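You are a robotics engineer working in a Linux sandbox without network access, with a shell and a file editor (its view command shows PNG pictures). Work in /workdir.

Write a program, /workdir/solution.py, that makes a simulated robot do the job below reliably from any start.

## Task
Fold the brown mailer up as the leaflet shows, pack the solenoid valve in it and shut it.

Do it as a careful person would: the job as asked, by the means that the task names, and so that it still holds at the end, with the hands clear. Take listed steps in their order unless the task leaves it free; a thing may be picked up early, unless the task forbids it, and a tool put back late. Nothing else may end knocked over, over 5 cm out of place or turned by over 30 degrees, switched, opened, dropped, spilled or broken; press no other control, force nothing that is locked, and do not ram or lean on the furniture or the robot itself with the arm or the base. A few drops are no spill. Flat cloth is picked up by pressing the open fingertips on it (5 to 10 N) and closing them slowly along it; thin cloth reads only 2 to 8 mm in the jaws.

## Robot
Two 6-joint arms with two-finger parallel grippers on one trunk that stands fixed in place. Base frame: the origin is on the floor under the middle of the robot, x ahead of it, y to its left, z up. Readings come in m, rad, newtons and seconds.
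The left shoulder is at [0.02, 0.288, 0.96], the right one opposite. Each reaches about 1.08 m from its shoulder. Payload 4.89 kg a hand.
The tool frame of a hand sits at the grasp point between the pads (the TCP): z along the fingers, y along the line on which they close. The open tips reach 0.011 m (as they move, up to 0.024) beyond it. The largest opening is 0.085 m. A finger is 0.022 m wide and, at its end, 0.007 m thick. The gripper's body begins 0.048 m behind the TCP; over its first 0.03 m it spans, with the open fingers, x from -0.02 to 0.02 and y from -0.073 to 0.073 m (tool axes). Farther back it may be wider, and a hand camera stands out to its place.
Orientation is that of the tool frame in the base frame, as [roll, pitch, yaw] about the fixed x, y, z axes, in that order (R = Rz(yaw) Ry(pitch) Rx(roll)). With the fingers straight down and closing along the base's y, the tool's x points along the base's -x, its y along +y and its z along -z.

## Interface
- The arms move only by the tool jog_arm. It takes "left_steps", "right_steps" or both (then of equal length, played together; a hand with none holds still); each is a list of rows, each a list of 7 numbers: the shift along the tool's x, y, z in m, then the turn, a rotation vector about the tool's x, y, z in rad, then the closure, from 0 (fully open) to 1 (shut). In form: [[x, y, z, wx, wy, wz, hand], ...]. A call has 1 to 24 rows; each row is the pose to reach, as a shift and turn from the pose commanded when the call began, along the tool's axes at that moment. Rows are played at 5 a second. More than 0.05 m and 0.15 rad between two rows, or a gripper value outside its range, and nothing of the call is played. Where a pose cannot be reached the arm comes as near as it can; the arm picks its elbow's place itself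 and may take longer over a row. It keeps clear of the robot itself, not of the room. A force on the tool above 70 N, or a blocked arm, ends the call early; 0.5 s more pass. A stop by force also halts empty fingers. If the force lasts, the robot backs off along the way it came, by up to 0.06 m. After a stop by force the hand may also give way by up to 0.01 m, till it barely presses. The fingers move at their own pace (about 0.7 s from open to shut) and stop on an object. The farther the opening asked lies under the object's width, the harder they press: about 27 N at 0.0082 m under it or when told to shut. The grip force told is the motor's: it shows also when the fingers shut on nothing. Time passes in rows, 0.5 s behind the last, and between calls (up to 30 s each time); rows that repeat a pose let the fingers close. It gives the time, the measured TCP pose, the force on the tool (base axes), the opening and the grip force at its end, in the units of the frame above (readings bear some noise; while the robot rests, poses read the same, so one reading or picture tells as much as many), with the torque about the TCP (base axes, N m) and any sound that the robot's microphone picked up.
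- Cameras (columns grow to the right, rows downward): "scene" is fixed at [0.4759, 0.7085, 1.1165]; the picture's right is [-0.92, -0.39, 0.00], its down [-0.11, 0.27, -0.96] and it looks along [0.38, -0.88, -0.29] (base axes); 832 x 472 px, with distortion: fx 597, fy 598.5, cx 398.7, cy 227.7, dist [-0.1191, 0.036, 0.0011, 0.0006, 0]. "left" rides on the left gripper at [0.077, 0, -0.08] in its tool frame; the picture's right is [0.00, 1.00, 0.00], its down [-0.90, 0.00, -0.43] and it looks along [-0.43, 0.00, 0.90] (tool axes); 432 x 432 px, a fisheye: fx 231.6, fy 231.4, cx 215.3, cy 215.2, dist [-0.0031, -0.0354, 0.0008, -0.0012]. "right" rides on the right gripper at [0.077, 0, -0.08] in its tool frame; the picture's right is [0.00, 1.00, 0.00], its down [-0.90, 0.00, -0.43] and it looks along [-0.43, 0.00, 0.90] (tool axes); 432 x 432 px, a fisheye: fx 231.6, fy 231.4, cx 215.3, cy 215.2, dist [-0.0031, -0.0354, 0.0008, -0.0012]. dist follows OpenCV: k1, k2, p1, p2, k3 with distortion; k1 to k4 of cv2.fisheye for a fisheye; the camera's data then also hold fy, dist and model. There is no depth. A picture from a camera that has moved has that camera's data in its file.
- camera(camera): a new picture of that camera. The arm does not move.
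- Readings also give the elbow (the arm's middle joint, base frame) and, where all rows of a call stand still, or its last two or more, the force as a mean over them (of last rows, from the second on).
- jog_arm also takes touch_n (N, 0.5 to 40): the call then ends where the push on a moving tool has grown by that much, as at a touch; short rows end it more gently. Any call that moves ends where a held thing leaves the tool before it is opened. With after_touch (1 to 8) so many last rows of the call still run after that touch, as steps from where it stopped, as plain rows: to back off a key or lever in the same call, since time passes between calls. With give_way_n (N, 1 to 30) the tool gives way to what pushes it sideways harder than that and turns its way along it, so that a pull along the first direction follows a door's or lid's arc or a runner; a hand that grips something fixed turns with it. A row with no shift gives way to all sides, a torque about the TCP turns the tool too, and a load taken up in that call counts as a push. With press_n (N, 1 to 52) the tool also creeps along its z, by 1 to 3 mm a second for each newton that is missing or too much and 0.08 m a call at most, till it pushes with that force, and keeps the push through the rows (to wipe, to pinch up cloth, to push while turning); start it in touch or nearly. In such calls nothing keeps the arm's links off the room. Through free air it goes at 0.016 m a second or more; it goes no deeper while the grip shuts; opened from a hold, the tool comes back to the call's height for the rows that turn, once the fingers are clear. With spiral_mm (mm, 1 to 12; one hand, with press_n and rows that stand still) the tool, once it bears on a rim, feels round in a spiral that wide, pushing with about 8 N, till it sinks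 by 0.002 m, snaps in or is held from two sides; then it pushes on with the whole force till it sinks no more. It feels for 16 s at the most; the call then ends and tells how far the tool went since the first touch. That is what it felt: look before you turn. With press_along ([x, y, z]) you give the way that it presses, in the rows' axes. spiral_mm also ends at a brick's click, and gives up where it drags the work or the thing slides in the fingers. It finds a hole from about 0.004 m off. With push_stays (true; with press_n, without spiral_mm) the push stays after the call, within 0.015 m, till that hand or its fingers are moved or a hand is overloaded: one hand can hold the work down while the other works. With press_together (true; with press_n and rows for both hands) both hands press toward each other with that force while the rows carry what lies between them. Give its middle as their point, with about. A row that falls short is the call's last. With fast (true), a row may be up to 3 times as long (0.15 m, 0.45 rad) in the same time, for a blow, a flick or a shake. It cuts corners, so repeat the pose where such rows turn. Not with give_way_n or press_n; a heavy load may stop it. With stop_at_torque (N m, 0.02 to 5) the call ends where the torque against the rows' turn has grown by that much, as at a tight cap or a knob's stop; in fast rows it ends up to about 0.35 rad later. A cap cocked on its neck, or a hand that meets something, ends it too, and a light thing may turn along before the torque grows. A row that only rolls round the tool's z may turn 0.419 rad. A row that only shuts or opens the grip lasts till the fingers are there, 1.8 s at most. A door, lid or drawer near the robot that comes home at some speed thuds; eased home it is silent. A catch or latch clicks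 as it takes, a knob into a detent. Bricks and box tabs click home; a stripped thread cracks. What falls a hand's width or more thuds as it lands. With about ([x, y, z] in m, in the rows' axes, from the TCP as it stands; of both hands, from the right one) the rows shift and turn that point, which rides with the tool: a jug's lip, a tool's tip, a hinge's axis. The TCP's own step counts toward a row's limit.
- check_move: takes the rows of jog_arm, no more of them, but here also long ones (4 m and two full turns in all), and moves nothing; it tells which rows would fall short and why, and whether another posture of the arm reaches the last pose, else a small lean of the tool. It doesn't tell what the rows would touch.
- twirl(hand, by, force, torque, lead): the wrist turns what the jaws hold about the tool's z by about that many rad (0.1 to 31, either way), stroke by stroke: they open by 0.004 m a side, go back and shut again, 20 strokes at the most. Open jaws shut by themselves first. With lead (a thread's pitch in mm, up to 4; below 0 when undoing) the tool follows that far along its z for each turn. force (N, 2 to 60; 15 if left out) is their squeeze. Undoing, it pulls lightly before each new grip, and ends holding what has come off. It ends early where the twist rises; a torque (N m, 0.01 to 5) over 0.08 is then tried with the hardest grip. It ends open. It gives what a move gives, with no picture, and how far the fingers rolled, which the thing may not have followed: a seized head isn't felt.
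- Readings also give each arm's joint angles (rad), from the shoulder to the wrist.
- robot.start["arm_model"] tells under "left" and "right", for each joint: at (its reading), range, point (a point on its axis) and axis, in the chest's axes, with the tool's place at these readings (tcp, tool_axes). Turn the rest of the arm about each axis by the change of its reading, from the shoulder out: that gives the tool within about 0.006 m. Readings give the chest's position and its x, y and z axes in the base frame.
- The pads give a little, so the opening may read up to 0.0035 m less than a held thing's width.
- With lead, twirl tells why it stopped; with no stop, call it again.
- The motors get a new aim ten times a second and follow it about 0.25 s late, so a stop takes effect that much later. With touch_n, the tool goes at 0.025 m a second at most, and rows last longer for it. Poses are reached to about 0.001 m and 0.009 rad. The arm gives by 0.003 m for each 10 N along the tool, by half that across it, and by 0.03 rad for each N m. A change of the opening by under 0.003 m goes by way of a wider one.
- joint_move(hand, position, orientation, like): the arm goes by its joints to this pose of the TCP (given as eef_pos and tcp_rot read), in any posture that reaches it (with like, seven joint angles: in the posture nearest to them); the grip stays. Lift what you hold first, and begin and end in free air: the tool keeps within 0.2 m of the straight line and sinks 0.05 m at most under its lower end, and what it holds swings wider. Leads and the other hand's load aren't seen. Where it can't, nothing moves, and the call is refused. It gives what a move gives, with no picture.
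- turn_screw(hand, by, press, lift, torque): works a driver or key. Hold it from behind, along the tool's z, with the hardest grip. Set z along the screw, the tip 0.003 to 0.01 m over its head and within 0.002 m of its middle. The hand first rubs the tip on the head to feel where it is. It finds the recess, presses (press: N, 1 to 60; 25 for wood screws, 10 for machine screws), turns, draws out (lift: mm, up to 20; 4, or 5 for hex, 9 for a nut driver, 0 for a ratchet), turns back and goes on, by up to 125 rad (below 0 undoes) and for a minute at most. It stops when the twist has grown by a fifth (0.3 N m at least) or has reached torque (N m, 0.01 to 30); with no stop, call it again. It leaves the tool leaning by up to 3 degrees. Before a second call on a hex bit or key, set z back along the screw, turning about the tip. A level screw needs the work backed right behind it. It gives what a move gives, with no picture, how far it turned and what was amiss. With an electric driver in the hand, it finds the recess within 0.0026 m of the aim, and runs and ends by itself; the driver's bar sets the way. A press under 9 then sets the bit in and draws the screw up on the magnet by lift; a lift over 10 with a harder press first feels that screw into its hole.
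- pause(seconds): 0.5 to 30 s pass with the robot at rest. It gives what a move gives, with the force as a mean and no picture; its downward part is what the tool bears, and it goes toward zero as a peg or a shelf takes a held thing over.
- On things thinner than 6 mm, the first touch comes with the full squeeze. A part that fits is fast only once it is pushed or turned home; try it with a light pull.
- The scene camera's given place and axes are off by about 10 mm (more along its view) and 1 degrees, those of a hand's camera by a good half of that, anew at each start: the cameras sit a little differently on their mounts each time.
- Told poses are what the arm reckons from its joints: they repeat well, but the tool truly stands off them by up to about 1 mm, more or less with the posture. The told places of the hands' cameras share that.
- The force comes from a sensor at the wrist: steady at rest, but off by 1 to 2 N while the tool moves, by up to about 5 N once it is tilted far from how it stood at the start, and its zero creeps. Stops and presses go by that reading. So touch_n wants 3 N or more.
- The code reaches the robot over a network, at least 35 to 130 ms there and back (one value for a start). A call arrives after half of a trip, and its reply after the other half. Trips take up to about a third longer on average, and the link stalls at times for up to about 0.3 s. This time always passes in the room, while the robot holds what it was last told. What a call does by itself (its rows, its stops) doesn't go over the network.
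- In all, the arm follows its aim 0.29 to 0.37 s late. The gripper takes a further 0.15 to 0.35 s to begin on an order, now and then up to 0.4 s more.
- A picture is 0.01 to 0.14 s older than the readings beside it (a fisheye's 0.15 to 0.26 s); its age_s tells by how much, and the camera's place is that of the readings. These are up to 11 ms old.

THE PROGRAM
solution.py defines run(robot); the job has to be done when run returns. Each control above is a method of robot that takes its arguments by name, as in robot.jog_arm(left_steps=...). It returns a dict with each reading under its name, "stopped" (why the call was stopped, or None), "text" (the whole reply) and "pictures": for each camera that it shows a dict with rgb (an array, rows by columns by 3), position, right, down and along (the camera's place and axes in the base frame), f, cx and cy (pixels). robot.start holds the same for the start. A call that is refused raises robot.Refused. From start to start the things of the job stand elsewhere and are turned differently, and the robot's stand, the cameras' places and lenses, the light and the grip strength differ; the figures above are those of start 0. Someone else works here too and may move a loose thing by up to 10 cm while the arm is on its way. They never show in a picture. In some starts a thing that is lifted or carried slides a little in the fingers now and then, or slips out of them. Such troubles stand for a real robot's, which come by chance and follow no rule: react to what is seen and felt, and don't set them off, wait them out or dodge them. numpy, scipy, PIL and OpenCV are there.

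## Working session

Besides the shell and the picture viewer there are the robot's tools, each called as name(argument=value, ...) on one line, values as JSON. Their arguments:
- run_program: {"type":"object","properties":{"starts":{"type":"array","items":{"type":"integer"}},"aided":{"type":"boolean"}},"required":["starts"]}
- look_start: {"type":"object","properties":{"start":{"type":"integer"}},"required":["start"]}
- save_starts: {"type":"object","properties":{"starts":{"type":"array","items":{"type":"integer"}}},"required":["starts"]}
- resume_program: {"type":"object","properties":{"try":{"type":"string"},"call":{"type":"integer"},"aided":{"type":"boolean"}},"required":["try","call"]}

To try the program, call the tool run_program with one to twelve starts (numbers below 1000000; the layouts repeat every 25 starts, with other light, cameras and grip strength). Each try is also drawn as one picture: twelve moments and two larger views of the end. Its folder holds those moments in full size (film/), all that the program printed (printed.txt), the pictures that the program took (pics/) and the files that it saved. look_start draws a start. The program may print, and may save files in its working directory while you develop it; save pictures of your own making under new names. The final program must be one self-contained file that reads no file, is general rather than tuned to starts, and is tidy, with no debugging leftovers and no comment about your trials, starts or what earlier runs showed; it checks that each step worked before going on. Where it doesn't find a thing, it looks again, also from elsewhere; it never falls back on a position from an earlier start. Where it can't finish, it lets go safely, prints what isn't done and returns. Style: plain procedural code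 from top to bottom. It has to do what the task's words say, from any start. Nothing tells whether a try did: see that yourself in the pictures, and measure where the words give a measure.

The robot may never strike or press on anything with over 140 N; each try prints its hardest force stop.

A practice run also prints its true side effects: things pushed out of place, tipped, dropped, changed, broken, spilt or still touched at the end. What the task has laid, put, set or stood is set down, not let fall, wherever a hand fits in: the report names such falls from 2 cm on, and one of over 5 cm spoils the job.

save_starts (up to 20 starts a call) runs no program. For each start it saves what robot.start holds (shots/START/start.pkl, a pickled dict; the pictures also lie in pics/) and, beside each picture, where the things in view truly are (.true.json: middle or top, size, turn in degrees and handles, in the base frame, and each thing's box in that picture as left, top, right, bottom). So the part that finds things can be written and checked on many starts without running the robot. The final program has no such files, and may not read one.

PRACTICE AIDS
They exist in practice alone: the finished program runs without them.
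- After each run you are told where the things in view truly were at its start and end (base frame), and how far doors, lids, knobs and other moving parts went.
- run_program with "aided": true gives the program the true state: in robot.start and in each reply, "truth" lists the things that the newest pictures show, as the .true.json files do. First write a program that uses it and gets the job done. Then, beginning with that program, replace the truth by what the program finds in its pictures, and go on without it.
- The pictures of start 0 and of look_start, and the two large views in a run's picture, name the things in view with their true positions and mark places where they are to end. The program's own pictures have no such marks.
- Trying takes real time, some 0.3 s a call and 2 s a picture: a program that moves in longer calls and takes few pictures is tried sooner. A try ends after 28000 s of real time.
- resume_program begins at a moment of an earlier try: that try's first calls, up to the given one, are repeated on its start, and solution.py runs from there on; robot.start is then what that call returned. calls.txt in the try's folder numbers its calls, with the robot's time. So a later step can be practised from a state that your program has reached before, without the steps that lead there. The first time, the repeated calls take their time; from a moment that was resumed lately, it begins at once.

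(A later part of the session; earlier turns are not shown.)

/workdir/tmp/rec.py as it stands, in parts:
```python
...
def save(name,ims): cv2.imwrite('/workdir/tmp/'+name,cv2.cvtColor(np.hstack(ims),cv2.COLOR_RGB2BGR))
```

run_program(starts=[260,261,262,263,264,265,266,267,268,269,270,271])

```text
start 260: the program ran to its end; ended at 480 s after 235 calls; force stops 0; side effects: none; picture: runs/079_start260/film.png
truly, at the start (base frame, m): brown mailer middle [0.742, -0.13, 0.741], turned -94.0 degrees; solenoid valve middle [0.853, -0.309, 0.753], turned 85.0 degrees; brown mailer inside top [0.746, -0.13, 0.743], turned -94.0 degrees; brown mailer right front ear middle [0.654, -0.237, 0.741], turned to -0.0 degrees (shut 90.0, open 0.0); brown mailer right inner wall middle [0.729, -0.312, 0.741], turned to 0.0 degrees (shut 90.0, open 0.0); brown mailer right wall top middle [0.731, -0.281, 0.741], turned to 0.0 degrees (shut 90.0, open 0.0); brown mailer right outer wall middle [0.733, -0.251, 0.741], turned to -0.0 degrees (shut 90.0, open 0.0); brown mailer left front ear middle [0.67, -0.011, 0.741], turned to -0.0 degrees (shut 90.0, open 0.0); brown mailer front wall middle [0.661, -0.124, 0.741], turned to 0.0 degrees (shut 90.0, open 0.0); brown mailer left inner wall middle [0.754, 0.052, 0.741], turned to 0.0 degrees (shut 90.0, open 0.0); brown mailer left wall top middle [0.752, 0.022, 0.741], turned to 0.0 degrees (shut 90.0, open 0.0); brown mailer left outer wall middle [0.75, -0.009, 0.741], turned to -0.0 degrees (shut 90.0, open 0.0); brown mailer right back ear middle [0.814, -0.249, 0.741], turned to 0.0 degrees (shut 90.0, open 0.0)
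truly, at the end (base frame, m): brown mailer middle [0.647, 0.002, 0.741], turned -87.0 degrees; brown mailer left wall top middle [0.642, 0.092, 0.797], turned to 89.0 degrees (shut 90.0, open 0.0); brown mailer right wall top middle [0.651, -0.088, 0.797], turned to 87.2 degrees (shut 90.0, open 0.0); brown mailer left front ear middle [0.611, 0.09, 0.768], turned to 89.4 degrees (shut 90.0, open 0.0); brown mailer left outer wall middle [0.642, 0.095, 0.769], turned to 89.5 degrees (shut 90.0, open 0.0); brown mailer right outer wall middle [0.651, -0.092, 0.769], turned to 89.5 degrees (shut 90.0, open 0.0); brown mailer left lid wing middle [0.643, 0.082, 0.774], turned to 94.4 degrees (shut 90.0, open 0.0); brown mailer left inner wall middle [0.642, 0.088, 0.77], turned to 90.3 degrees (shut 90.0, open 0.0); brown mailer right inner wall middle [0.651, -0.085, 0.77], turned to 92.1 degrees (shut 90.0, open 0.0); brown mailer lid middle [0.647, 0.002, 0.794], turned to 91.1 degrees (shut 90.0, open 0.0); brown mailer front wall middle [0.592, -0.001, 0.769], turned to 88.3 degrees (shut 90.0, open 0.0); brown mailer tuck flap middle [0.595, -0.001, 0.768], turned to 88.4 degrees (shut 90.0, open 0.0); brown mailer back wall middle [0.7, 0.004, 0.769], turned to 91.4 degrees (shut 90.0, open 0.0)
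truly, parts that move: brown mailer right front ear turns from 90 (shut) to 0 (open) degrees: -0 at the start, -0 to 157.4 on the way, 89.4 at the end; brown mailer right inner wall turns from 90 (shut) to 0 (open) degrees: 0 at the start, 0 to 108.9 on the way, 92.1 at the end; brown mailer right wall top turns from 90 (shut) to 0 (open) degrees: 0 at the start, 0 to 91.8 on the way, 87.2 at the end; brown mailer right outer wall turns from 90 (shut) to 0 (open) degrees: -0 at the start, -0 to 90.5 on the way, 89.5 at the end; brown mailer left front ear turns from 90 (shut) to 0 (open) degrees: -0 at the start, -0.1 to 155.7 on the way, 89.4 at the end; brown mailer front wall turns from 90 (shut) to 0 (open) degrees: 0 at the start, -1 to 133.8 on the way, 88.3 at the end; brown mailer left inner wall turns from 90 (shut) to 0 (open) degrees: 0 at the start, 0 to 109.8 on the way, 90.3 at the end; brown mailer left wall top turns from 90 (shut) to 0 (open) degrees: 0 at the start, 0 to 91.9 on the way, 89 at the end
The mailer is folded, packed and shut.

start 261: the program ran to its end; ended at 481 s after 251 calls; force stops 0; side effects: none; picture: runs/079_start261/film.png
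truly, at the start (base frame, m): brown mailer middle [0.838, 0.088, 0.741], turned 56.0 degrees; solenoid valve middle [0.88, -0.205, 0.753], turned 122.0 degrees; brown mailer inside top [0.834, 0.09, 0.743], turned 56.0 degrees; brown mailer tuck flap middle [0.641, 0.221, 0.741], turned to -0.0 degrees (shut 90.0, open 0.0); brown mailer lid middle [0.704, 0.179, 0.741], turned to -0.0 degrees (shut 90.0, open 0.0); brown mailer right lid wing middle [0.761, 0.263, 0.741], turned to 0.0 degrees (shut 90.0, open 0.0); brown mailer left lid wing middle [0.646, 0.095, 0.741], turned to 0.0 degrees (shut 90.0, open 0.0); brown mailer back wall middle [0.77, 0.134, 0.741], turned to -0.0 degrees (shut 90.0, open 0.0); brown mailer right back ear middle [0.835, 0.227, 0.741], turned to 0.0 degrees (shut 90.0, open 0.0); brown mailer left inner wall middle [0.735, -0.063, 0.741], turned to 0.0 degrees (shut 90.0, open 0.0); brown mailer left back ear middle [0.708, 0.039, 0.741], turned to 0.0 degrees (shut 90.0, open 0.0); brown mailer left wall top middle [0.752, -0.038, 0.741], turned to 0.0 degrees (shut 90.0, open 0.0); brown mailer left outer wall middle [0.77, -0.012, 0.741], turned to -0.0 degrees (shut 90.0, open 0.0); brown mailer right outer wall middle [0.906, 0.188, 0.741], turned to -0.0 degrees (shut 90.0, open 0.0); brown mailer right wall top middle [0.923, 0.213, 0.741], turned to 0.0 degrees (shut 90.0, open 0.0); brown mailer right inner wall middle [0.94, 0.238, 0.741], turned to 0.0 degrees (shut 90.0, open 0.0)
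truly, at the end (base frame, m): brown mailer right wall top middle [0.657, -0.088, 0.797], turned to 89.7 degrees (shut 90.0, open 0.0); brown mailer left wall top middle [0.65, 0.092, 0.796], turned to 90.6 degrees (shut 90.0, open 0.0); brown mailer right outer wall middle [0.657, -0.091, 0.769], turned to 89.5 degrees (shut 90.0, open 0.0); brown mailer left outer wall middle [0.649, 0.096, 0.769], turned to 89.5 degrees (shut 90.0, open 0.0); brown mailer right inner wall middle [0.657, -0.084, 0.77], turned to 89.5 degrees (shut 90.0, open 0.0); brown mailer left inner wall middle [0.65, 0.088, 0.769], turned to 88.6 degrees (shut 90.0, open 0.0); brown mailer lid middle [0.654, 0.002, 0.794], turned to 91.1 degrees (shut 90.0, open 0.0); brown mailer front wall middle [0.599, 0.0, 0.769], turned to 88.8 degrees (shut 90.0, open 0.0)
truly, parts that move: brown mailer tuck flap turns from 90 (shut) to 0 (open) degrees: -0 at the start, -0.7 to 109.2 on the way, 88.4 at the end; brown mailer lid turns from 90 (shut) to 0 (open) degrees: -0 at the start, -11.2 to 91.2 on the way, 91.1 at the end; brown mailer right lid wing turns from 90 (shut) to 0 (open) degrees: 0 at the start, -0.7 to 164.5 on the way, 95.2 at the end; brown mailer left lid wing turns from 90 (shut) to 0 (open) degrees: 0 at the start, -1.5 to 164.8 on the way, 95.3 at the end; brown mailer back wall turns from 90 (shut) to 0 (open) degrees: -0 at the start, -0.6 to 135 on the way, 91.4 at the end; brown mailer right back ear turns from 90 (shut) to 0 (open) degrees: 0 at the start, -1.4 to 153 on the way, 89.5 at the end; brown mailer left inner wall turns from 90 (shut) to 0 (open) degrees: 0 at the start, 0 to 107.5 on the way, 88.6 at the end; brown mailer left back ear turns from 90 (shut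) to 0 (open) degrees: 0 at the start, -1.4 to 152.1 on the way, 89.5 at the end
The mailer is folded, packed and shut.

start 262: the program ran to its end; ended at 45 s after 35 calls; force stops 0; side effects: none; picture: runs/079_start262/film.png
truly, at the start (base frame, m): brown mailer middle [0.741, 0.023, 0.741], turned -53.0 degrees; solenoid valve middle [0.68, -0.246, 0.753], turned 28.0 degrees; brown mailer inside top [0.744, 0.025, 0.743], turned -53.0 degrees; brown mailer left inner wall middle [0.63, 0.167, 0.741], turned to 0.0 degrees (shut 90.0, open 0.0); brown mailer left wall top middle [0.648, 0.143, 0.741], turned to 0.0 degrees (shut 90.0, open 0.0); brown mailer left outer wall middle [0.667, 0.119, 0.741], turned to -0.0 degrees (shut 90.0, open 0.0); brown mailer left back ear middle [0.735, 0.161, 0.741], turned to 0.0 degrees (shut 90.0, open 0.0); brown mailer left lid wing middle [0.807, 0.202, 0.741], turned to 0.0 degrees (shut 90.0, open 0.0); brown mailer left front ear middle [0.608, 0.064, 0.741], turned to -0.0 degrees (shut 90.0, open 0.0); brown mailer back wall middle [0.805, 0.072, 0.741], turned to -0.0 degrees (shut 90.0, open 0.0); brown mailer lid middle [0.869, 0.121, 0.741], turned to -0.0 degrees (shut 90.0, open 0.0); brown mailer front wall middle [0.676, -0.027, 0.741], turned to 0.0 degrees (shut 90.0, open 0.0); brown mailer right front ear middle [0.746, -0.116, 0.741], turned to -0.0 degrees (shut 90.0, open 0.0); brown mailer tuck flap middle [0.929, 0.167, 0.741], turned to -0.0 degrees (shut 90.0, open 0.0); brown mailer right inner wall middle [0.851, -0.122, 0.741], turned to 0.0 degrees (shut 90.0, open 0.0); brown mailer right wall top middle [0.833, -0.098, 0.741], turned to 0.0 degrees (shut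 90.0, open 0.0)
truly, at the end (base frame, m): brown mailer middle [0.741, 0.023, 0.741], turned -53.0 degrees; solenoid valve middle [0.68, -0.246, 0.753], turned 28.0 degrees; brown mailer inside top [0.744, 0.025, 0.743], turned -53.0 degrees; brown mailer right front ear middle [0.746, -0.116, 0.741], turned to -0.0 degrees (shut 90.0, open 0.0); brown mailer right inner wall middle [0.851, -0.122, 0.741], turned to 0.0 degrees (shut 90.0, open 0.0); brown mailer right wall top middle [0.833, -0.098, 0.741], turned to 0.0 degrees (shut 90.0, open 0.0); brown mailer right outer wall middle [0.814, -0.073, 0.741], turned to -0.0 degrees (shut 90.0, open 0.0); brown mailer front wall middle [0.676, -0.027, 0.741], turned to 0.0 degrees (shut 90.0, open 0.0); brown mailer left inner wall middle [0.63, 0.167, 0.741], turned to 0.0 degrees (shut 90.0, open 0.0); brown mailer left wall top middle [0.648, 0.143, 0.741], turned to 0.0 degrees (shut 90.0, open 0.0); brown mailer left back ear middle [0.735, 0.161, 0.741], turned to 0.0 degrees (shut 90.0, open 0.0); brown mailer left outer wall middle [0.667, 0.119, 0.741], turned to -0.0 degrees (shut 90.0, open 0.0); brown mailer left lid wing middle [0.807, 0.202, 0.741], turned to 0.0 degrees (shut 90.0, open 0.0); brown mailer right back ear middle [0.873, -0.019, 0.741], turned to 0.0 degrees (shut 90.0, open 0.0); brown mailer left front ear middle [0.608, 0.064, 0.741], turned to -0.0 degrees (shut 90.0, open 0.0); brown mailer back wall middle [0.805, 0.072, 0.741], turned to -0.0 degrees (shut 90.0, open 0.0)
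truly, parts that move: brown mailer left inner wall turns from 90 (shut) to 0 (open) degrees: 0 at the start, 0 to 0 on the way, 0 at the end; brown mailer left wall top turns from 90 (shut) to 0 (open) degrees: 0 at the start, 0 to 0 on the way, 0 at the end; brown mailer left outer wall turns from 90 (shut) to 0 (open) degrees: -0 at the start, -0 to -0 on the way, -0 at the end; brown mailer left back ear turns from 90 (shut) to 0 (open) degrees: 0 at the start, 0 to 0 on the way, 0 at the end; brown mailer left lid wing turns from 90 (shut) to 0 (open) degrees: 0 at the start, 0 to 0 on the way, 0 at the end; brown mailer left front ear turns from 90 (shut) to 0 (open) degrees: -0 at the start, -0 to -0 on the way, -0 at the end; brown mailer back wall turns from 90 (shut) to 0 (open) degrees: -0 at the start, -0 to -0 on the way, -0 at the end; brown mailer lid turns from 90 (shut) to 0 (open) degrees: -0 at the start, -0 to -0 on the way, -0 at the end
Not done: folding the mailer up, packing the valve, shutting the lid (the valve could not be moved out of the way).

start 263: the program ran to its end; ended at 484 s after 232 calls; force stops 0; side effects: none; picture: runs/079_start263/film.png
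truly, at the start (base frame, m): brown mailer middle [0.775, 0.063, 0.741], turned -61.0 degrees; solenoid valve middle [0.668, -0.236, 0.753], turned 152.0 degrees; brown mailer inside top [0.778, 0.065, 0.743], turned -61.0 degrees; brown mailer left inner wall middle [0.688, 0.223, 0.741], turned to 0.0 degrees (shut 90.0, open 0.0); brown mailer left wall top middle [0.702, 0.196, 0.741], turned to 0.0 degrees (shut 90.0, open 0.0); brown mailer left front ear middle [0.65, 0.124, 0.741], turned to -0.0 degrees (shut 90.0, open 0.0); brown mailer left outer wall middle [0.717, 0.169, 0.741], turned to -0.0 degrees (shut 90.0, open 0.0); brown mailer left back ear middle [0.791, 0.201, 0.741], turned to 0.0 degrees (shut 90.0, open 0.0); brown mailer front wall middle [0.703, 0.024, 0.741], turned to 0.0 degrees (shut 90.0, open 0.0); brown mailer right front ear middle [0.759, -0.075, 0.741], turned to -0.0 degrees (shut 90.0, open 0.0); brown mailer left lid wing middle [0.868, 0.23, 0.741], turned to 0.0 degrees (shut 90.0, open 0.0); brown mailer back wall middle [0.846, 0.102, 0.741], turned to -0.0 degrees (shut 90.0, open 0.0)
truly, at the end (base frame, m): brown mailer left wall top middle [0.656, 0.093, 0.797], turned to 89.9 degrees (shut 90.0, open 0.0); brown mailer right wall top middle [0.649, -0.087, 0.797], turned to 90.0 degrees (shut 90.0, open 0.0); brown mailer left outer wall middle [0.656, 0.097, 0.769], turned to 89.5 degrees (shut 90.0, open 0.0); brown mailer right outer wall middle [0.649, -0.09, 0.769], turned to 89.5 degrees (shut 90.0, open 0.0); brown mailer left inner wall middle [0.656, 0.089, 0.77], turned to 89.4 degrees (shut 90.0, open 0.0); brown mailer right inner wall middle [0.65, -0.083, 0.77], turned to 89.2 degrees (shut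 90.0, open 0.0); brown mailer lid middle [0.653, 0.003, 0.794], turned to 91.1 degrees (shut 90.0, open 0.0); brown mailer front wall middle [0.598, 0.005, 0.769], turned to 88.3 degrees (shut 90.0, open 0.0)
truly, parts that move: brown mailer left inner wall turns from 90 (shut) to 0 (open) degrees: 0 at the start, 0 to 106.8 on the way, 89.4 at the end; brown mailer left wall top turns from 90 (shut) to 0 (open) degrees: 0 at the start, 0 to 99.3 on the way, 89.9 at the end; brown mailer left front ear turns from 90 (shut) to 0 (open) degrees: -0 at the start, -0.8 to 156.3 on the way, 89.4 at the end; brown mailer left outer wall turns from 90 (shut) to 0 (open) degrees: -0 at the start, -0 to 90.5 on the way, 89.5 at the end; brown mailer left back ear turns from 90 (shut) to 0 (open) degrees: 0 at the start, -1 to 154.2 on the way, 89.5 at the end; brown mailer front wall turns from 90 (shut) to 0 (open) degrees: 0 at the start, -1 to 134.7 on the way, 88.3 at the end; brown mailer right front ear turns from 90 (shut) to 0 (open) degrees: -0 at the start, -0.8 to 158.4 on the way, 89.5 at the end; brown mailer left lid wing turns from 90 (shut) to 0 (open) degrees: 0 at the start, -1.4 to 162.6 on the way, 94.3 at the end
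The mailer is folded, packed and shut.

start 264: the program ran to its end; ended at 451 s after 214 calls; force stops 0; side effects: none; picture: runs/079_start264/film.png
truly, at the start (base frame, m): brown mailer middle [0.747, 0.035, 0.741], turned -114.0 degrees; solenoid valve middle [0.732, -0.276, 0.753], turned 86.0 degrees; brown mailer inside top [0.751, 0.033, 0.743], turned -114.0 degrees; brown mailer left front ear middle [0.721, 0.172, 0.741], turned to -0.0 degrees (shut 90.0, open 0.0); brown mailer front wall middle [0.673, 0.068, 0.741], turned to 0.0 degrees (shut 90.0, open 0.0); brown mailer left outer wall middle [0.797, 0.145, 0.741], turned to -0.0 degrees (shut 90.0, open 0.0); brown mailer left wall top middle [0.81, 0.174, 0.741], turned to 0.0 degrees (shut 90.0, open 0.0); brown mailer left inner wall middle [0.822, 0.201, 0.741], turned to 0.0 degrees (shut 90.0, open 0.0); brown mailer right front ear middle [0.628, -0.035, 0.741], turned to -0.0 degrees (shut 90.0, open 0.0); brown mailer right inner wall middle [0.673, -0.131, 0.741], turned to 0.0 degrees (shut 90.0, open 0.0); brown mailer left back ear middle [0.867, 0.106, 0.741], turned to 0.0 degrees (shut 90.0, open 0.0); brown mailer back wall middle [0.822, 0.002, 0.741], turned to -0.0 degrees (shut 90.0, open 0.0); brown mailer right wall top middle [0.685, -0.103, 0.741], turned to 0.0 degrees (shut 90.0, open 0.0); brown mailer right outer wall middle [0.698, -0.075, 0.741], turned to -0.0 degrees (shut 90.0, open 0.0); brown mailer right back ear middle [0.774, -0.101, 0.741], turned to 0.0 degrees (shut 90.0, open 0.0); brown mailer left lid wing middle [0.937, 0.061, 0.741], turned to 0.0 degrees (shut 90.0, open 0.0)
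truly, at the end (base frame, m): brown mailer left wall top middle [0.65, 0.091, 0.797], turned to 90.2 degrees (shut 90.0, open 0.0); brown mailer right wall top middle [0.653, -0.089, 0.797], turned to 87.5 degrees (shut 90.0, open 0.0); brown mailer left outer wall middle [0.65, 0.094, 0.769], turned to 89.5 degrees (shut 90.0, open 0.0); brown mailer right outer wall middle [0.653, -0.093, 0.769], turned to 89.5 degrees (shut 90.0, open 0.0); brown mailer left inner wall middle [0.65, 0.087, 0.769], turned to 89.1 degrees (shut 90.0, open 0.0); brown mailer right inner wall middle [0.653, -0.086, 0.77], turned to 91.8 degrees (shut 90.0, open 0.0); brown mailer lid middle [0.651, 0.001, 0.794], turned to 91.1 degrees (shut 90.0, open 0.0); brown mailer front wall middle [0.597, 0.0, 0.769], turned to 88.7 degrees (shut 90.0, open 0.0)
truly, parts that move: brown mailer left front ear turns from 90 (shut) to 0 (open) degrees: -0 at the start, -2.4 to 157.1 on the way, 89.5 at the end; brown mailer front wall turns from 90 (shut) to 0 (open) degrees: 0 at the start, -0.9 to 135.7 on the way, 88.7 at the end; brown mailer left outer wall turns from 90 (shut) to 0 (open) degrees: -0 at the start, -0 to 90.4 on the way, 89.5 at the end; brown mailer left wall top turns from 90 (shut) to 0 (open) degrees: 0 at the start, 0 to 99.2 on the way, 90.2 at the end; brown mailer left inner wall turns from 90 (shut) to 0 (open) degrees: 0 at the start, 0 to 105.8 on the way, 89.1 at the end; brown mailer right front ear turns from 90 (shut) to 0 (open) degrees: -0 at the start, -2.4 to 157.8 on the way, 89.5 at the end; brown mailer right inner wall turns from 90 (shut) to 0 (open) degrees: 0 at the start, 0 to 109.4 on the way, 91.8 at the end; brown mailer left back ear turns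 from 90 (shut) to 0 (open) degrees: 0 at the start, -0.8 to 153.7 on the way, 89.5 at the end
The mailer is folded, packed and shut.

start 265: the program ran to its end; ended at 537 s after 258 calls; force stops 0; side effects: none; picture: runs/079_start265/film.png
truly, at the start (base frame, m): brown mailer middle [0.848, -0.051, 0.741], turned 136.0 degrees; solenoid valve middle [0.919, -0.31, 0.753], turned 30.0 degrees; brown mailer inside top [0.846, -0.054, 0.743], turned 136.0 degrees; brown mailer right inner wall middle [0.718, 0.076, 0.741], turned to 0.0 degrees (shut 90.0, open 0.0); brown mailer right wall top middle [0.74, 0.055, 0.741], turned to 0.0 degrees (shut 90.0, open 0.0); brown mailer tuck flap middle [0.682, -0.221, 0.741], turned to -0.0 degrees (shut 90.0, open 0.0); brown mailer right back ear middle [0.711, -0.029, 0.741], turned to 0.0 degrees (shut 90.0, open 0.0); brown mailer right outer wall middle [0.762, 0.034, 0.741], turned to -0.0 degrees (shut 90.0, open 0.0); brown mailer right lid wing middle [0.662, -0.096, 0.741], turned to 0.0 degrees (shut 90.0, open 0.0); brown mailer right front ear middle [0.823, 0.086, 0.741], turned to -0.0 degrees (shut 90.0, open 0.0); brown mailer lid middle [0.736, -0.166, 0.741], turned to -0.0 degrees (shut 90.0, open 0.0); brown mailer left lid wing middle [0.808, -0.238, 0.741], turned to 0.0 degrees (shut 90.0, open 0.0); brown mailer back wall middle [0.791, -0.109, 0.741], turned to -0.0 degrees (shut 90.0, open 0.0)
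truly, at the end (base frame, m): brown mailer left wall top middle [0.752, 0.092, 0.796], turned to 91.1 degrees (shut 90.0, open 0.0); brown mailer right wall top middle [0.76, -0.088, 0.797], turned to 88.2 degrees (shut 90.0, open 0.0); brown mailer left outer wall middle [0.751, 0.095, 0.769], turned to 89.5 degrees (shut 90.0, open 0.0); brown mailer right outer wall middle [0.761, -0.091, 0.769], turned to 89.5 degrees (shut 90.0, open 0.0); brown mailer left inner wall middle [0.752, 0.088, 0.769], turned to 88.2 degrees (shut 90.0, open 0.0); brown mailer right inner wall middle [0.76, -0.084, 0.77], turned to 91.1 degrees (shut 90.0, open 0.0); brown mailer lid middle [0.756, 0.002, 0.794], turned to 91.1 degrees (shut 90.0, open 0.0); brown mailer front wall middle [0.702, -0.001, 0.769], turned to 89.0 degrees (shut 90.0, open 0.0); brown mailer back wall middle [0.809, 0.005, 0.769], turned to 91.4 degrees (shut 90.0, open 0.0)
truly, parts that move: brown mailer right inner wall turns from 90 (shut) to 0 (open) degrees: 0 at the start, 0 to 107.3 on the way, 91.1 at the end; brown mailer right wall top turns from 90 (shut) to 0 (open) degrees: 0 at the start, 0 to 99.3 on the way, 88.2 at the end; brown mailer tuck flap turns from 90 (shut) to 0 (open) degrees: -0 at the start, -0.7 to 111.6 on the way, 88.4 at the end; brown mailer right back ear turns from 90 (shut) to 0 (open) degrees: 0 at the start, -0.9 to 152.5 on the way, 89.5 at the end; brown mailer right outer wall turns from 90 (shut) to 0 (open) degrees: -0 at the start, -0 to 90.4 on the way, 89.5 at the end; brown mailer right lid wing turns from 90 (shut) to 0 (open) degrees: 0 at the start, -0.4 to 162.8 on the way, 94.3 at the end; brown mailer right front ear turns from 90 (shut) to 0 (open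) degrees: -0 at the start, -0.3 to 154.6 on the way, 89.5 at the end; brown mailer lid turns from 90 (shut) to 0 (open) degrees: -0 at the start, -11.7 to 91.2 on the way, 91.1 at the end
The mailer is folded, packed and shut.

start 266: the program ran to its end; ended at 452 s after 218 calls; force stops 0; side effects: none; picture: runs/079_start266/film.png
truly, at the start (base frame, m): brown mailer middle [0.736, 0.031, 0.741], turned -127.0 degrees; solenoid valve middle [0.747, -0.278, 0.753], turned 33.0 degrees; brown mailer inside top [0.739, 0.029, 0.743], turned -127.0 degrees; brown mailer left front ear middle [0.741, 0.17, 0.741], turned to -0.0 degrees (shut 90.0, open 0.0); brown mailer front wall middle [0.671, 0.08, 0.741], turned to 0.0 degrees (shut 90.0, open 0.0); strip rack middle [0.249, -0.845, 0.752], turned -90.0 degrees; brown mailer left outer wall middle [0.809, 0.127, 0.741], turned to -0.0 degrees (shut 90.0, open 0.0); brown mailer left wall top middle [0.828, 0.152, 0.741], turned to 0.0 degrees (shut 90.0, open 0.0); brown mailer left inner wall middle [0.846, 0.176, 0.741], turned to 0.0 degrees (shut 90.0, open 0.0); brown mailer right front ear middle [0.603, -0.011, 0.741], turned to -0.0 degrees (shut 90.0, open 0.0); brown mailer left back ear middle [0.868, 0.073, 0.741], turned to 0.0 degrees (shut 90.0, open 0.0); brown mailer right outer wall middle [0.663, -0.065, 0.741], turned to -0.0 degrees (shut 90.0, open 0.0); brown mailer back wall middle [0.801, -0.018, 0.741], turned to -0.0 degrees (shut 90.0, open 0.0); brown mailer right wall top middle [0.644, -0.09, 0.741], turned to 0.0 degrees (shut 90.0, open 0.0)
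truly, at the end (base frame, m): brown mailer right wall top middle [0.652, -0.089, 0.797], turned to 87.7 degrees (shut 90.0, open 0.0); brown mailer left wall top middle [0.648, 0.091, 0.797], turned to 89.7 degrees (shut 90.0, open 0.0); brown mailer right outer wall middle [0.652, -0.092, 0.769], turned to 89.5 degrees (shut 90.0, open 0.0); brown mailer left outer wall middle [0.648, 0.095, 0.769], turned to 89.5 degrees (shut 90.0, open 0.0); brown mailer right inner wall middle [0.652, -0.085, 0.77], turned to 91.5 degrees (shut 90.0, open 0.0); brown mailer left inner wall middle [0.648, 0.088, 0.77], turned to 89.5 degrees (shut 90.0, open 0.0); brown mailer lid middle [0.65, 0.001, 0.794], turned to 91.1 degrees (shut 90.0, open 0.0); brown mailer front wall middle [0.595, 0.0, 0.769], turned to 88.5 degrees (shut 90.0, open 0.0); brown mailer tuck flap middle [0.599, 0.0, 0.768], turned to 88.4 degrees (shut 90.0, open 0.0); brown mailer back wall middle [0.703, 0.002, 0.769], turned to 91.4 degrees (shut 90.0, open 0.0)
truly, parts that move: brown mailer left front ear turns from 90 (shut) to 0 (open) degrees: -0 at the start, -0 to 156.8 on the way, 89.5 at the end; brown mailer front wall turns from 90 (shut) to 0 (open) degrees: 0 at the start, -0.9 to 133.7 on the way, 88.5 at the end; brown mailer left outer wall turns from 90 (shut) to 0 (open) degrees: -0 at the start, -0 to 90.5 on the way, 89.5 at the end; brown mailer left wall top turns from 90 (shut) to 0 (open) degrees: 0 at the start, 0 to 99.4 on the way, 89.7 at the end; brown mailer left inner wall turns from 90 (shut) to 0 (open) degrees: 0 at the start, 0 to 109.1 on the way, 89.5 at the end; brown mailer right front ear turns from 90 (shut) to 0 (open) degrees: -0 at the start, -0 to 157.5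 on the way, 89.5 at the end; brown mailer left back ear turns from 90 (shut) to 0 (open) degrees: 0 at the start, -0.7 to 154.1 on the way, 89.5 at the end; brown mailer right outer wall turns from 90 (shut) to 0 (open) degrees: -0 at the start, -0 to 90.4 on the way, 89.5 at the end
The mailer is folded, packed and shut.

start 267: the program ran to its end; ended at 470 s after 236 calls; force stops 0; side effects: none; picture: runs/079_start267/film.png
truly, at the start (base frame, m): brown mailer middle [0.768, -0.116, 0.741], turned -131.0 degrees; solenoid valve middle [0.753, -0.321, 0.753], turned 45.0 degrees; brown mailer inside top [0.771, -0.118, 0.743], turned -131.0 degrees; brown mailer right inner wall middle [0.649, -0.253, 0.741], turned to 0.0 degrees (shut 90.0, open 0.0); brown mailer right wall top middle [0.668, -0.23, 0.741], turned to 0.0 degrees (shut 90.0, open 0.0); brown mailer right outer wall middle [0.689, -0.207, 0.741], turned to -0.0 degrees (shut 90.0, open 0.0); brown mailer front wall middle [0.706, -0.063, 0.741], turned to 0.0 degrees (shut 90.0, open 0.0); brown mailer right front ear middle [0.633, -0.149, 0.741], turned to -0.0 degrees (shut 90.0, open 0.0); brown mailer left front ear middle [0.782, 0.023, 0.741], turned to -0.0 degrees (shut 90.0, open 0.0); brown mailer right back ear middle [0.754, -0.254, 0.741], turned to 0.0 degrees (shut 90.0, open 0.0); brown mailer right lid wing middle [0.824, -0.299, 0.741], turned to 0.0 degrees (shut 90.0, open 0.0)
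truly, at the end (base frame, m): brown mailer left wall top middle [0.652, 0.093, 0.797], turned to 90.4 degrees (shut 90.0, open 0.0); brown mailer right wall top middle [0.658, -0.087, 0.797], turned to 88.4 degrees (shut 90.0, open 0.0); brown mailer left outer wall middle [0.652, 0.096, 0.769], turned to 89.5 degrees (shut 90.0, open 0.0); brown mailer right outer wall middle [0.658, -0.091, 0.769], turned to 89.5 degrees (shut 90.0, open 0.0); brown mailer left inner wall middle [0.652, 0.089, 0.769], turned to 88.8 degrees (shut 90.0, open 0.0); brown mailer right inner wall middle [0.658, -0.084, 0.77], turned to 90.8 degrees (shut 90.0, open 0.0); brown mailer lid middle [0.655, 0.003, 0.794], turned to 91.1 degrees (shut 90.0, open 0.0); brown mailer front wall middle [0.6, 0.001, 0.769], turned to 88.2 degrees (shut 90.0, open 0.0); brown mailer tuck flap middle [0.604, 0.001, 0.768], turned to 88.4 degrees (shut 90.0, open 0.0); brown mailer back wall middle [0.709, 0.005, 0.769], turned to 91.4 degrees (shut 90.0, open 0.0)
truly, parts that move: brown mailer right inner wall turns from 90 (shut) to 0 (open) degrees: 0 at the start, 0 to 105.6 on the way, 90.8 at the end; brown mailer right wall top turns from 90 (shut) to 0 (open) degrees: 0 at the start, 0 to 99.1 on the way, 88.4 at the end; brown mailer right outer wall turns from 90 (shut) to 0 (open) degrees: -0 at the start, -0 to 90.5 on the way, 89.5 at the end; brown mailer front wall turns from 90 (shut) to 0 (open) degrees: 0 at the start, -1 to 134.7 on the way, 88.2 at the end; brown mailer right front ear turns from 90 (shut) to 0 (open) degrees: -0 at the start, -0.8 to 157.7 on the way, 89.4 at the end; brown mailer left front ear turns from 90 (shut) to 0 (open) degrees: -0 at the start,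 -0.8 to 156.3 on the way, 89.5 at the end; brown mailer right back ear turns from 90 (shut) to 0 (open) degrees: 0 at the start, -1.3 to 155 on the way, 89.5 at the end; brown mailer right lid wing turns from 90 (shut) to 0 (open) degrees: 0 at the start, -0.5 to 164.4 on the way, 94.9 at the end
The mailer is folded, packed and shut.

start 268: the program ran to its end; ended at 448 s after 215 calls; force stops 0; side effects: none; picture: runs/079_start268/film.png
truly, at the start (base frame, m): brown mailer middle [0.767, 0.062, 0.741], turned -95.0 degrees; solenoid valve middle [0.727, -0.349, 0.753], turned -165.0 degrees; brown mailer inside top [0.771, 0.062, 0.743], turned -95.0 degrees; brown mailer left front ear middle [0.696, 0.182, 0.741], turned to -0.0 degrees (shut 90.0, open 0.0); brown mailer front wall middle [0.686, 0.069, 0.741], turned to 0.0 degrees (shut 90.0, open 0.0); brown mailer left outer wall middle [0.776, 0.183, 0.741], turned to -0.0 degrees (shut 90.0, open 0.0); brown mailer left wall top middle [0.779, 0.214, 0.741], turned to 0.0 degrees (shut 90.0, open 0.0); brown mailer left inner wall middle [0.781, 0.244, 0.741], turned to 0.0 degrees (shut 90.0, open 0.0); brown mailer right inner wall middle [0.752, -0.119, 0.741], turned to 0.0 degrees (shut 90.0, open 0.0); brown mailer right front ear middle [0.678, -0.044, 0.741], turned to -0.0 degrees (shut 90.0, open 0.0); brown mailer right wall top middle [0.755, -0.089, 0.741], turned to 0.0 degrees (shut 90.0, open 0.0); brown mailer left back ear middle [0.856, 0.169, 0.741], turned to 0.0 degrees (shut 90.0, open 0.0)
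truly, at the end (base frame, m): brown mailer left wall top middle [0.646, 0.091, 0.797], turned to 89.0 degrees (shut 90.0, open 0.0); brown mailer right wall top middle [0.654, -0.09, 0.797], turned to 86.9 degrees (shut 90.0, open 0.0); brown mailer left outer wall middle [0.646, 0.094, 0.769], turned to 89.5 degrees (shut 90.0, open 0.0); brown mailer right outer wall middle [0.654, -0.093, 0.769], turned to 89.5 degrees (shut 90.0, open 0.0); brown mailer left inner wall middle [0.647, 0.087, 0.77], turned to 90.3 degrees (shut 90.0, open 0.0); brown mailer right inner wall middle [0.654, -0.086, 0.77], turned to 92.3 degrees (shut 90.0, open 0.0); brown mailer lid middle [0.651, 0.0, 0.794], turned to 91.1 degrees (shut 90.0, open 0.0); brown mailer front wall middle [0.595, -0.002, 0.769], turned to 87.0 degrees (shut 90.0, open 0.0); brown mailer tuck flap middle [0.599, -0.002, 0.768], turned to 88.3 degrees (shut 90.0, open 0.0); brown mailer back wall middle [0.704, 0.003, 0.769], turned to 91.4 degrees (shut 90.0, open 0.0)
truly, parts that move: brown mailer left front ear turns from 90 (shut) to 0 (open) degrees: -0 at the start, -1.6 to 157.4 on the way, 89.4 at the end; brown mailer front wall turns from 90 (shut) to 0 (open) degrees: 0 at the start, -0.8 to 135.1 on the way, 87 at the end; brown mailer left outer wall turns from 90 (shut) to 0 (open) degrees: -0 at the start, -0 to 90.5 on the way, 89.5 at the end; brown mailer left wall top turns from 90 (shut) to 0 (open) degrees: 0 at the start, 0 to 92.6 on the way, 89 at the end; brown mailer left inner wall turns from 90 (shut) to 0 (open) degrees: 0 at the start, 0 to 108.9 on the way, 90.3 at the end; brown mailer right inner wall turns from 90 (shut) to 0 (open) degrees: 0 at the start, 0 to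 108.2 on the way, 92.3 at the end; brown mailer right front ear turns from 90 (shut) to 0 (open) degrees: -0 at the start, -1.6 to 156.6 on the way, 89.4 at the end; brown mailer right wall top turns from 90 (shut) to 0 (open) degrees: 0 at the start, 0 to 92.1 on the way, 86.9 at the end
The mailer is folded, packed and shut.

start 269: the program ran to its end; ended at 463 s after 227 calls; force stops 0; side effects: none; picture: runs/079_start269/film.png
truly, at the start (base frame, m): brown mailer middle [0.808, 0.161, 0.742], turned -138.0 degrees; solenoid valve middle [0.864, -0.204, 0.753], turned 111.0 degrees; brown mailer inside top [0.811, 0.158, 0.743], turned -138.0 degrees; brown mailer right front ear middle [0.67, 0.144, 0.742], turned to -0.0 degrees (shut 90.0, open 0.0); brown mailer front wall middle [0.754, 0.221, 0.742], turned to -0.0 degrees (shut 90.0, open 0.0); strip rack middle [0.249, -0.795, 0.752], turned -90.0 degrees; brown mailer right outer wall middle [0.719, 0.08, 0.742], turned to 0.0 degrees (shut 90.0, open 0.0); brown mailer right wall top middle [0.696, 0.059, 0.742], turned to 0.0 degrees (shut 90.0, open 0.0); brown mailer right inner wall middle [0.673, 0.039, 0.742], turned to 0.0 degrees (shut 90.0, open 0.0); brown mailer left front ear middle [0.838, 0.297, 0.742], turned to -0.0 degrees (shut 90.0, open 0.0); brown mailer right back ear middle [0.778, 0.026, 0.742], turned to 0.0 degrees (shut 90.0, open 0.0); brown mailer left outer wall middle [0.898, 0.243, 0.742], turned to -0.0 degrees (shut 90.0, open 0.0); brown mailer back wall middle [0.863, 0.101, 0.742], turned to 0.0 degrees (shut 90.0, open 0.0)
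truly, at the end (base frame, m): brown mailer left wall top middle [0.646, 0.093, 0.797], turned to 89.4 degrees (shut 90.0, open 0.0); brown mailer right wall top middle [0.647, -0.087, 0.797], turned to 87.9 degrees (shut 90.0, open 0.0); brown mailer left front ear middle [0.614, 0.093, 0.769], turned to 89.4 degrees (shut 90.0, open 0.0); brown mailer left outer wall middle [0.646, 0.097, 0.769], turned to 89.5 degrees (shut 90.0, open 0.0); brown mailer right outer wall middle [0.647, -0.09, 0.769], turned to 89.5 degrees (shut 90.0, open 0.0); brown mailer left inner wall middle [0.646, 0.09, 0.77], turned to 89.9 degrees (shut 90.0, open 0.0); brown mailer right inner wall middle [0.647, -0.083, 0.77], turned to 91.3 degrees (shut 90.0, open 0.0); brown mailer lid middle [0.647, 0.003, 0.794], turned to 91.1 degrees (shut 90.0, open 0.0); brown mailer front wall middle [0.591, 0.003, 0.769], turned to 86.2 degrees (shut 90.0, open 0.0); brown mailer tuck flap middle [0.595, 0.003, 0.768], turned to 88.3 degrees (shut 90.0, open 0.0)
truly, parts that move: brown mailer right front ear turns from 90 (shut) to 0 (open) degrees: -0 at the start, -1.6 to 159.9 on the way, 89.4 at the end; brown mailer front wall turns from 90 (shut) to 0 (open) degrees: -0 at the start, -1 to 135.1 on the way, 86.2 at the end; brown mailer right outer wall turns from 90 (shut) to 0 (open) degrees: 0 at the start, 0 to 90.5 on the way, 89.5 at the end; brown mailer right wall top turns from 90 (shut) to 0 (open) degrees: 0 at the start, 0 to 92.1 on the way, 87.9 at the end; brown mailer right inner wall turns from 90 (shut) to 0 (open) degrees: 0 at the start, 0 to 106.5 on the way, 91.3 at the end; brown mailer left front ear turns from 90 (shut) to 0 (open) degrees: -0 at the start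, -1.6 to 156.3 on the way, 89.4 at the end; brown mailer right back ear turns from 90 (shut) to 0 (open) degrees: 0 at the start, -1.1 to 152.4 on the way, 89.5 at the end; brown mailer left outer wall turns from 90 (shut) to 0 (open) degrees: -0 at the start, -0 to 90.5 on the way, 89.5 at the end
The mailer is folded, packed and shut.

start 270: the program ran to its end; ended at 459 s after 223 calls; force stops 0; side effects: none; picture: runs/079_start270/film.png
truly, at the start (base frame, m): brown mailer middle [0.707, 0.059, 0.741], turned -68.0 degrees; solenoid valve middle [0.829, -0.222, 0.753], turned -43.0 degrees; brown mailer inside top [0.711, 0.061, 0.743], turned -68.0 degrees; brown mailer left wall top middle [0.65, 0.2, 0.741], turned to 0.0 degrees (shut 90.0, open 0.0); brown mailer left inner wall middle [0.639, 0.228, 0.741], turned to 0.0 degrees (shut 90.0, open 0.0); brown mailer left outer wall middle [0.662, 0.172, 0.741], turned to -0.0 degrees (shut 90.0, open 0.0); brown mailer left back ear middle [0.739, 0.195, 0.741], turned to 0.0 degrees (shut 90.0, open 0.0); brown mailer left front ear middle [0.59, 0.135, 0.741], turned to -0.0 degrees (shut 90.0, open 0.0); brown mailer left lid wing middle [0.82, 0.215, 0.741], turned to 0.0 degrees (shut 90.0, open 0.0); brown mailer back wall middle [0.783, 0.09, 0.741], turned to -0.0 degrees (shut 90.0, open 0.0); brown mailer front wall middle [0.632, 0.029, 0.741], turned to 0.0 degrees (shut 90.0, open 0.0); brown mailer lid middle [0.857, 0.12, 0.741], turned to -0.0 degrees (shut 90.0, open 0.0); brown mailer right inner wall middle [0.776, -0.11, 0.741], turned to 0.0 degrees (shut 90.0, open 0.0); brown mailer right front ear middle [0.676, -0.076, 0.741], turned to -0.0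 degrees (shut 90.0, open 0.0); brown mailer right wall top middle [0.764, -0.081, 0.741], turned to 0.0 degrees (shut 90.0, open 0.0); brown mailer right outer wall middle [0.753, -0.053, 0.741], turned to -0.0 degrees (shut 90.0, open 0.0)
truly, at the end (base frame, m): brown mailer middle [0.655, 0.004, 0.741], turned -87.0 degrees; brown mailer left wall top middle [0.65, 0.094, 0.797], turned to 90.5 degrees (shut 90.0, open 0.0); brown mailer right wall top middle [0.66, -0.086, 0.797], turned to 88.4 degrees (shut 90.0, open 0.0); brown mailer left outer wall middle [0.65, 0.097, 0.769], turned to 89.5 degrees (shut 90.0, open 0.0); brown mailer right outer wall middle [0.66, -0.09, 0.769], turned to 89.5 degrees (shut 90.0, open 0.0); brown mailer left inner wall middle [0.65, 0.09, 0.769], turned to 88.8 degrees (shut 90.0, open 0.0); brown mailer right inner wall middle [0.659, -0.082, 0.77], turned to 90.9 degrees (shut 90.0, open 0.0); brown mailer lid middle [0.655, 0.004, 0.794], turned to 91.1 degrees (shut 90.0, open 0.0); brown mailer front wall middle [0.6, 0.001, 0.769], turned to 88.8 degrees (shut 90.0, open 0.0); brown mailer tuck flap middle [0.603, 0.001, 0.768], turned to 88.4 degrees (shut 90.0, open 0.0)
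truly, parts that move: brown mailer left wall top turns from 90 (shut) to 0 (open) degrees: 0 at the start, 0 to 99.4 on the way, 90.5 at the end; brown mailer left inner wall turns from 90 (shut) to 0 (open) degrees: 0 at the start, 0 to 105.8 on the way, 88.8 at the end; brown mailer left outer wall turns from 90 (shut) to 0 (open) degrees: -0 at the start, -0 to 90.5 on the way, 89.5 at the end; brown mailer left back ear turns from 90 (shut) to 0 (open) degrees: 0 at the start, -1.9 to 152.8 on the way, 89.5 at the end; brown mailer left front ear turns from 90 (shut) to 0 (open) degrees: -0 at the start, -0 to 158.4 on the way, 89.5 at the end; brown mailer left lid wing turns from 90 (shut) to 0 (open) degrees: 0 at the start, 0 to 162.1 on the way, 93.9 at the end; brown mailer back wall turns from 90 (shut) to 0 (open) degrees: -0 at the start, -0.6 to 135.4 on the way, 91.4 at the end; brown mailer front wall turns from 90 (shut) to 0 (open) degrees: 0 at the start, -0.9 to 133.9 on the way, 88.8 at the end
The mailer is folded, packed and shut.

start 271: the program ran to its end; ended at 458 s after 227 calls; force stops 0; side effects: none; picture: runs/079_start271/film.png
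truly, at the start (base frame, m): brown mailer middle [0.771, 0.131, 0.741], turned -99.0 degrees; solenoid valve middle [0.97, -0.105, 0.753], turned -163.0 degrees; brown mailer inside top [0.775, 0.13, 0.743], turned -99.0 degrees; brown mailer left front ear middle [0.711, 0.256, 0.741], turned to -0.0 degrees (shut 90.0, open 0.0); brown mailer left inner wall middle [0.801, 0.31, 0.741], turned to 0.0 degrees (shut 90.0, open 0.0); brown mailer left wall top middle [0.796, 0.28, 0.741], turned to 0.0 degrees (shut 90.0, open 0.0); brown mailer left outer wall middle [0.791, 0.25, 0.741], turned to -0.0 degrees (shut 90.0, open 0.0); strip rack middle [0.249, -0.795, 0.752], turned -90.0 degrees; brown mailer front wall middle [0.691, 0.144, 0.741], turned to 0.0 degrees (shut 90.0, open 0.0); brown mailer left back ear middle [0.869, 0.229, 0.741], turned to 0.0 degrees (shut 90.0, open 0.0)
truly, at the end (base frame, m): brown mailer left wall top middle [0.655, 0.092, 0.797], turned to 90.4 degrees (shut 90.0, open 0.0); brown mailer right wall top middle [0.664, -0.088, 0.797], turned to 88.4 degrees (shut 90.0, open 0.0); brown mailer left outer wall middle [0.655, 0.095, 0.769], turned to 89.5 degrees (shut 90.0, open 0.0); brown mailer right outer wall middle [0.664, -0.091, 0.769], turned to 89.5 degrees (shut 90.0, open 0.0); brown mailer left inner wall middle [0.655, 0.088, 0.769], turned to 88.9 degrees (shut 90.0, open 0.0); brown mailer right inner wall middle [0.663, -0.084, 0.77], turned to 90.9 degrees (shut 90.0, open 0.0); brown mailer lid middle [0.659, 0.002, 0.794], turned to 91.1 degrees (shut 90.0, open 0.0); brown mailer front wall middle [0.605, -0.001, 0.769], turned to 88.6 degrees (shut 90.0, open 0.0)
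truly, parts that move: brown mailer left front ear turns from 90 (shut) to 0 (open) degrees: -0 at the start, -0 to 156.7 on the way, 89.5 at the end; brown mailer left inner wall turns from 90 (shut) to 0 (open) degrees: 0 at the start, 0 to 107.4 on the way, 88.9 at the end; brown mailer left wall top turns from 90 (shut) to 0 (open) degrees: 0 at the start, 0 to 99.3 on the way, 90.4 at the end; brown mailer left outer wall turns from 90 (shut) to 0 (open) degrees: -0 at the start, -0 to 90.5 on the way, 89.5 at the end; brown mailer front wall turns from 90 (shut) to 0 (open) degrees: 0 at the start, -1.1 to 132.5 on the way, 88.6 at the end; brown mailer left back ear turns from 90 (shut) to 0 (open) degrees: 0 at the start, -1.6 to 152.8 on the way, 89.5 at the end; brown mailer right inner wall turns from 90 (shut) to 0 (open) degrees: 0 at the start, 0 to 107.7 on the way, 90.9 at the end; brown mailer right front ear turns from 90 (shut) to 0 (open) degrees: -0 at the start, -0 to 155.2 on the way, 89.5 at the end
The mailer is folded, packed and shut.
```

```bash
cd /workdir; cat runs/079_start262/calls.txt | tr '\n' ';'; python3 - <<'E'
from PIL import Image, ImageDraw
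import glob
fs=sorted(glob.glob('runs/079_start262/pics/*_right.png'))
print(fs)
fs=fs[-8:]
sh=Image.new('RGB',(4*432,2*432))
for i,f in enumerate(fs):
    sh.paste(Image.open(f).convert('RGB'),((i%4)*432,(i//4)*432))
    ImageDraw.Draw(sh).text(((i%4)*432+4,(i//4)*432+4),f.split('/')[-1],fill='yellow')
sh.save('tmp/f262.png')
E
```

```text
1 3.3 s jog_arm;2 3.4 s camera;3 3.5 s camera;4 6.5 s jog_arm;5 6.6 s camera;6 6.8 s camera;7 11.6 s jog_arm;8 11.7 s camera;9 11.8 s camera;10 14.8 s jog_arm;11 14.9 s camera;12 15.1 s camera;13 18.5 s jog_arm;14 23.2 s jog_arm;15 23.4 s camera;16 24.9 s jog_arm;17 25.0 s camera;18 26.2 s jog_arm;19 28.1 s jog_arm;20 28.2 s camera;21 29.8 s jog_arm;22 29.9 s camera;23 31.1 s jog_arm;24 33.0 s jog_arm;25 33.1 s camera;26 34.7 s jog_arm;27 34.8 s camera;28 35.9 s jog_arm;29 37.9 s jog_arm;30 38.0 s camera;31 39.6 s jog_arm;32 39.7 s camera;33 42.1 s jog_arm;34 43.6 s jog_arm;35 44.6 s jog_arm;['runs/079_start262/pics/000_right.png', 'runs/079_start262/pics/003_right.png', 'runs/079_start262/pics/007_right.png', 'runs/079_start262/pics/011_right.png', 'runs/079_start262/pics/014_right.png', 'runs/079_start262/pics/018_right.png', 'runs/079_start262/pics/021_right.png', 'runs/079_start262/pics/024_right.png', 'runs/079_start262/pics/026_right.png', 'runs/079_start262/pics/030_right.png', 'runs/079_start262/pics/032_right.png', 'runs/079_start262/pics/036_right.png', 'runs/079_start262/pics/038_right.png']
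```

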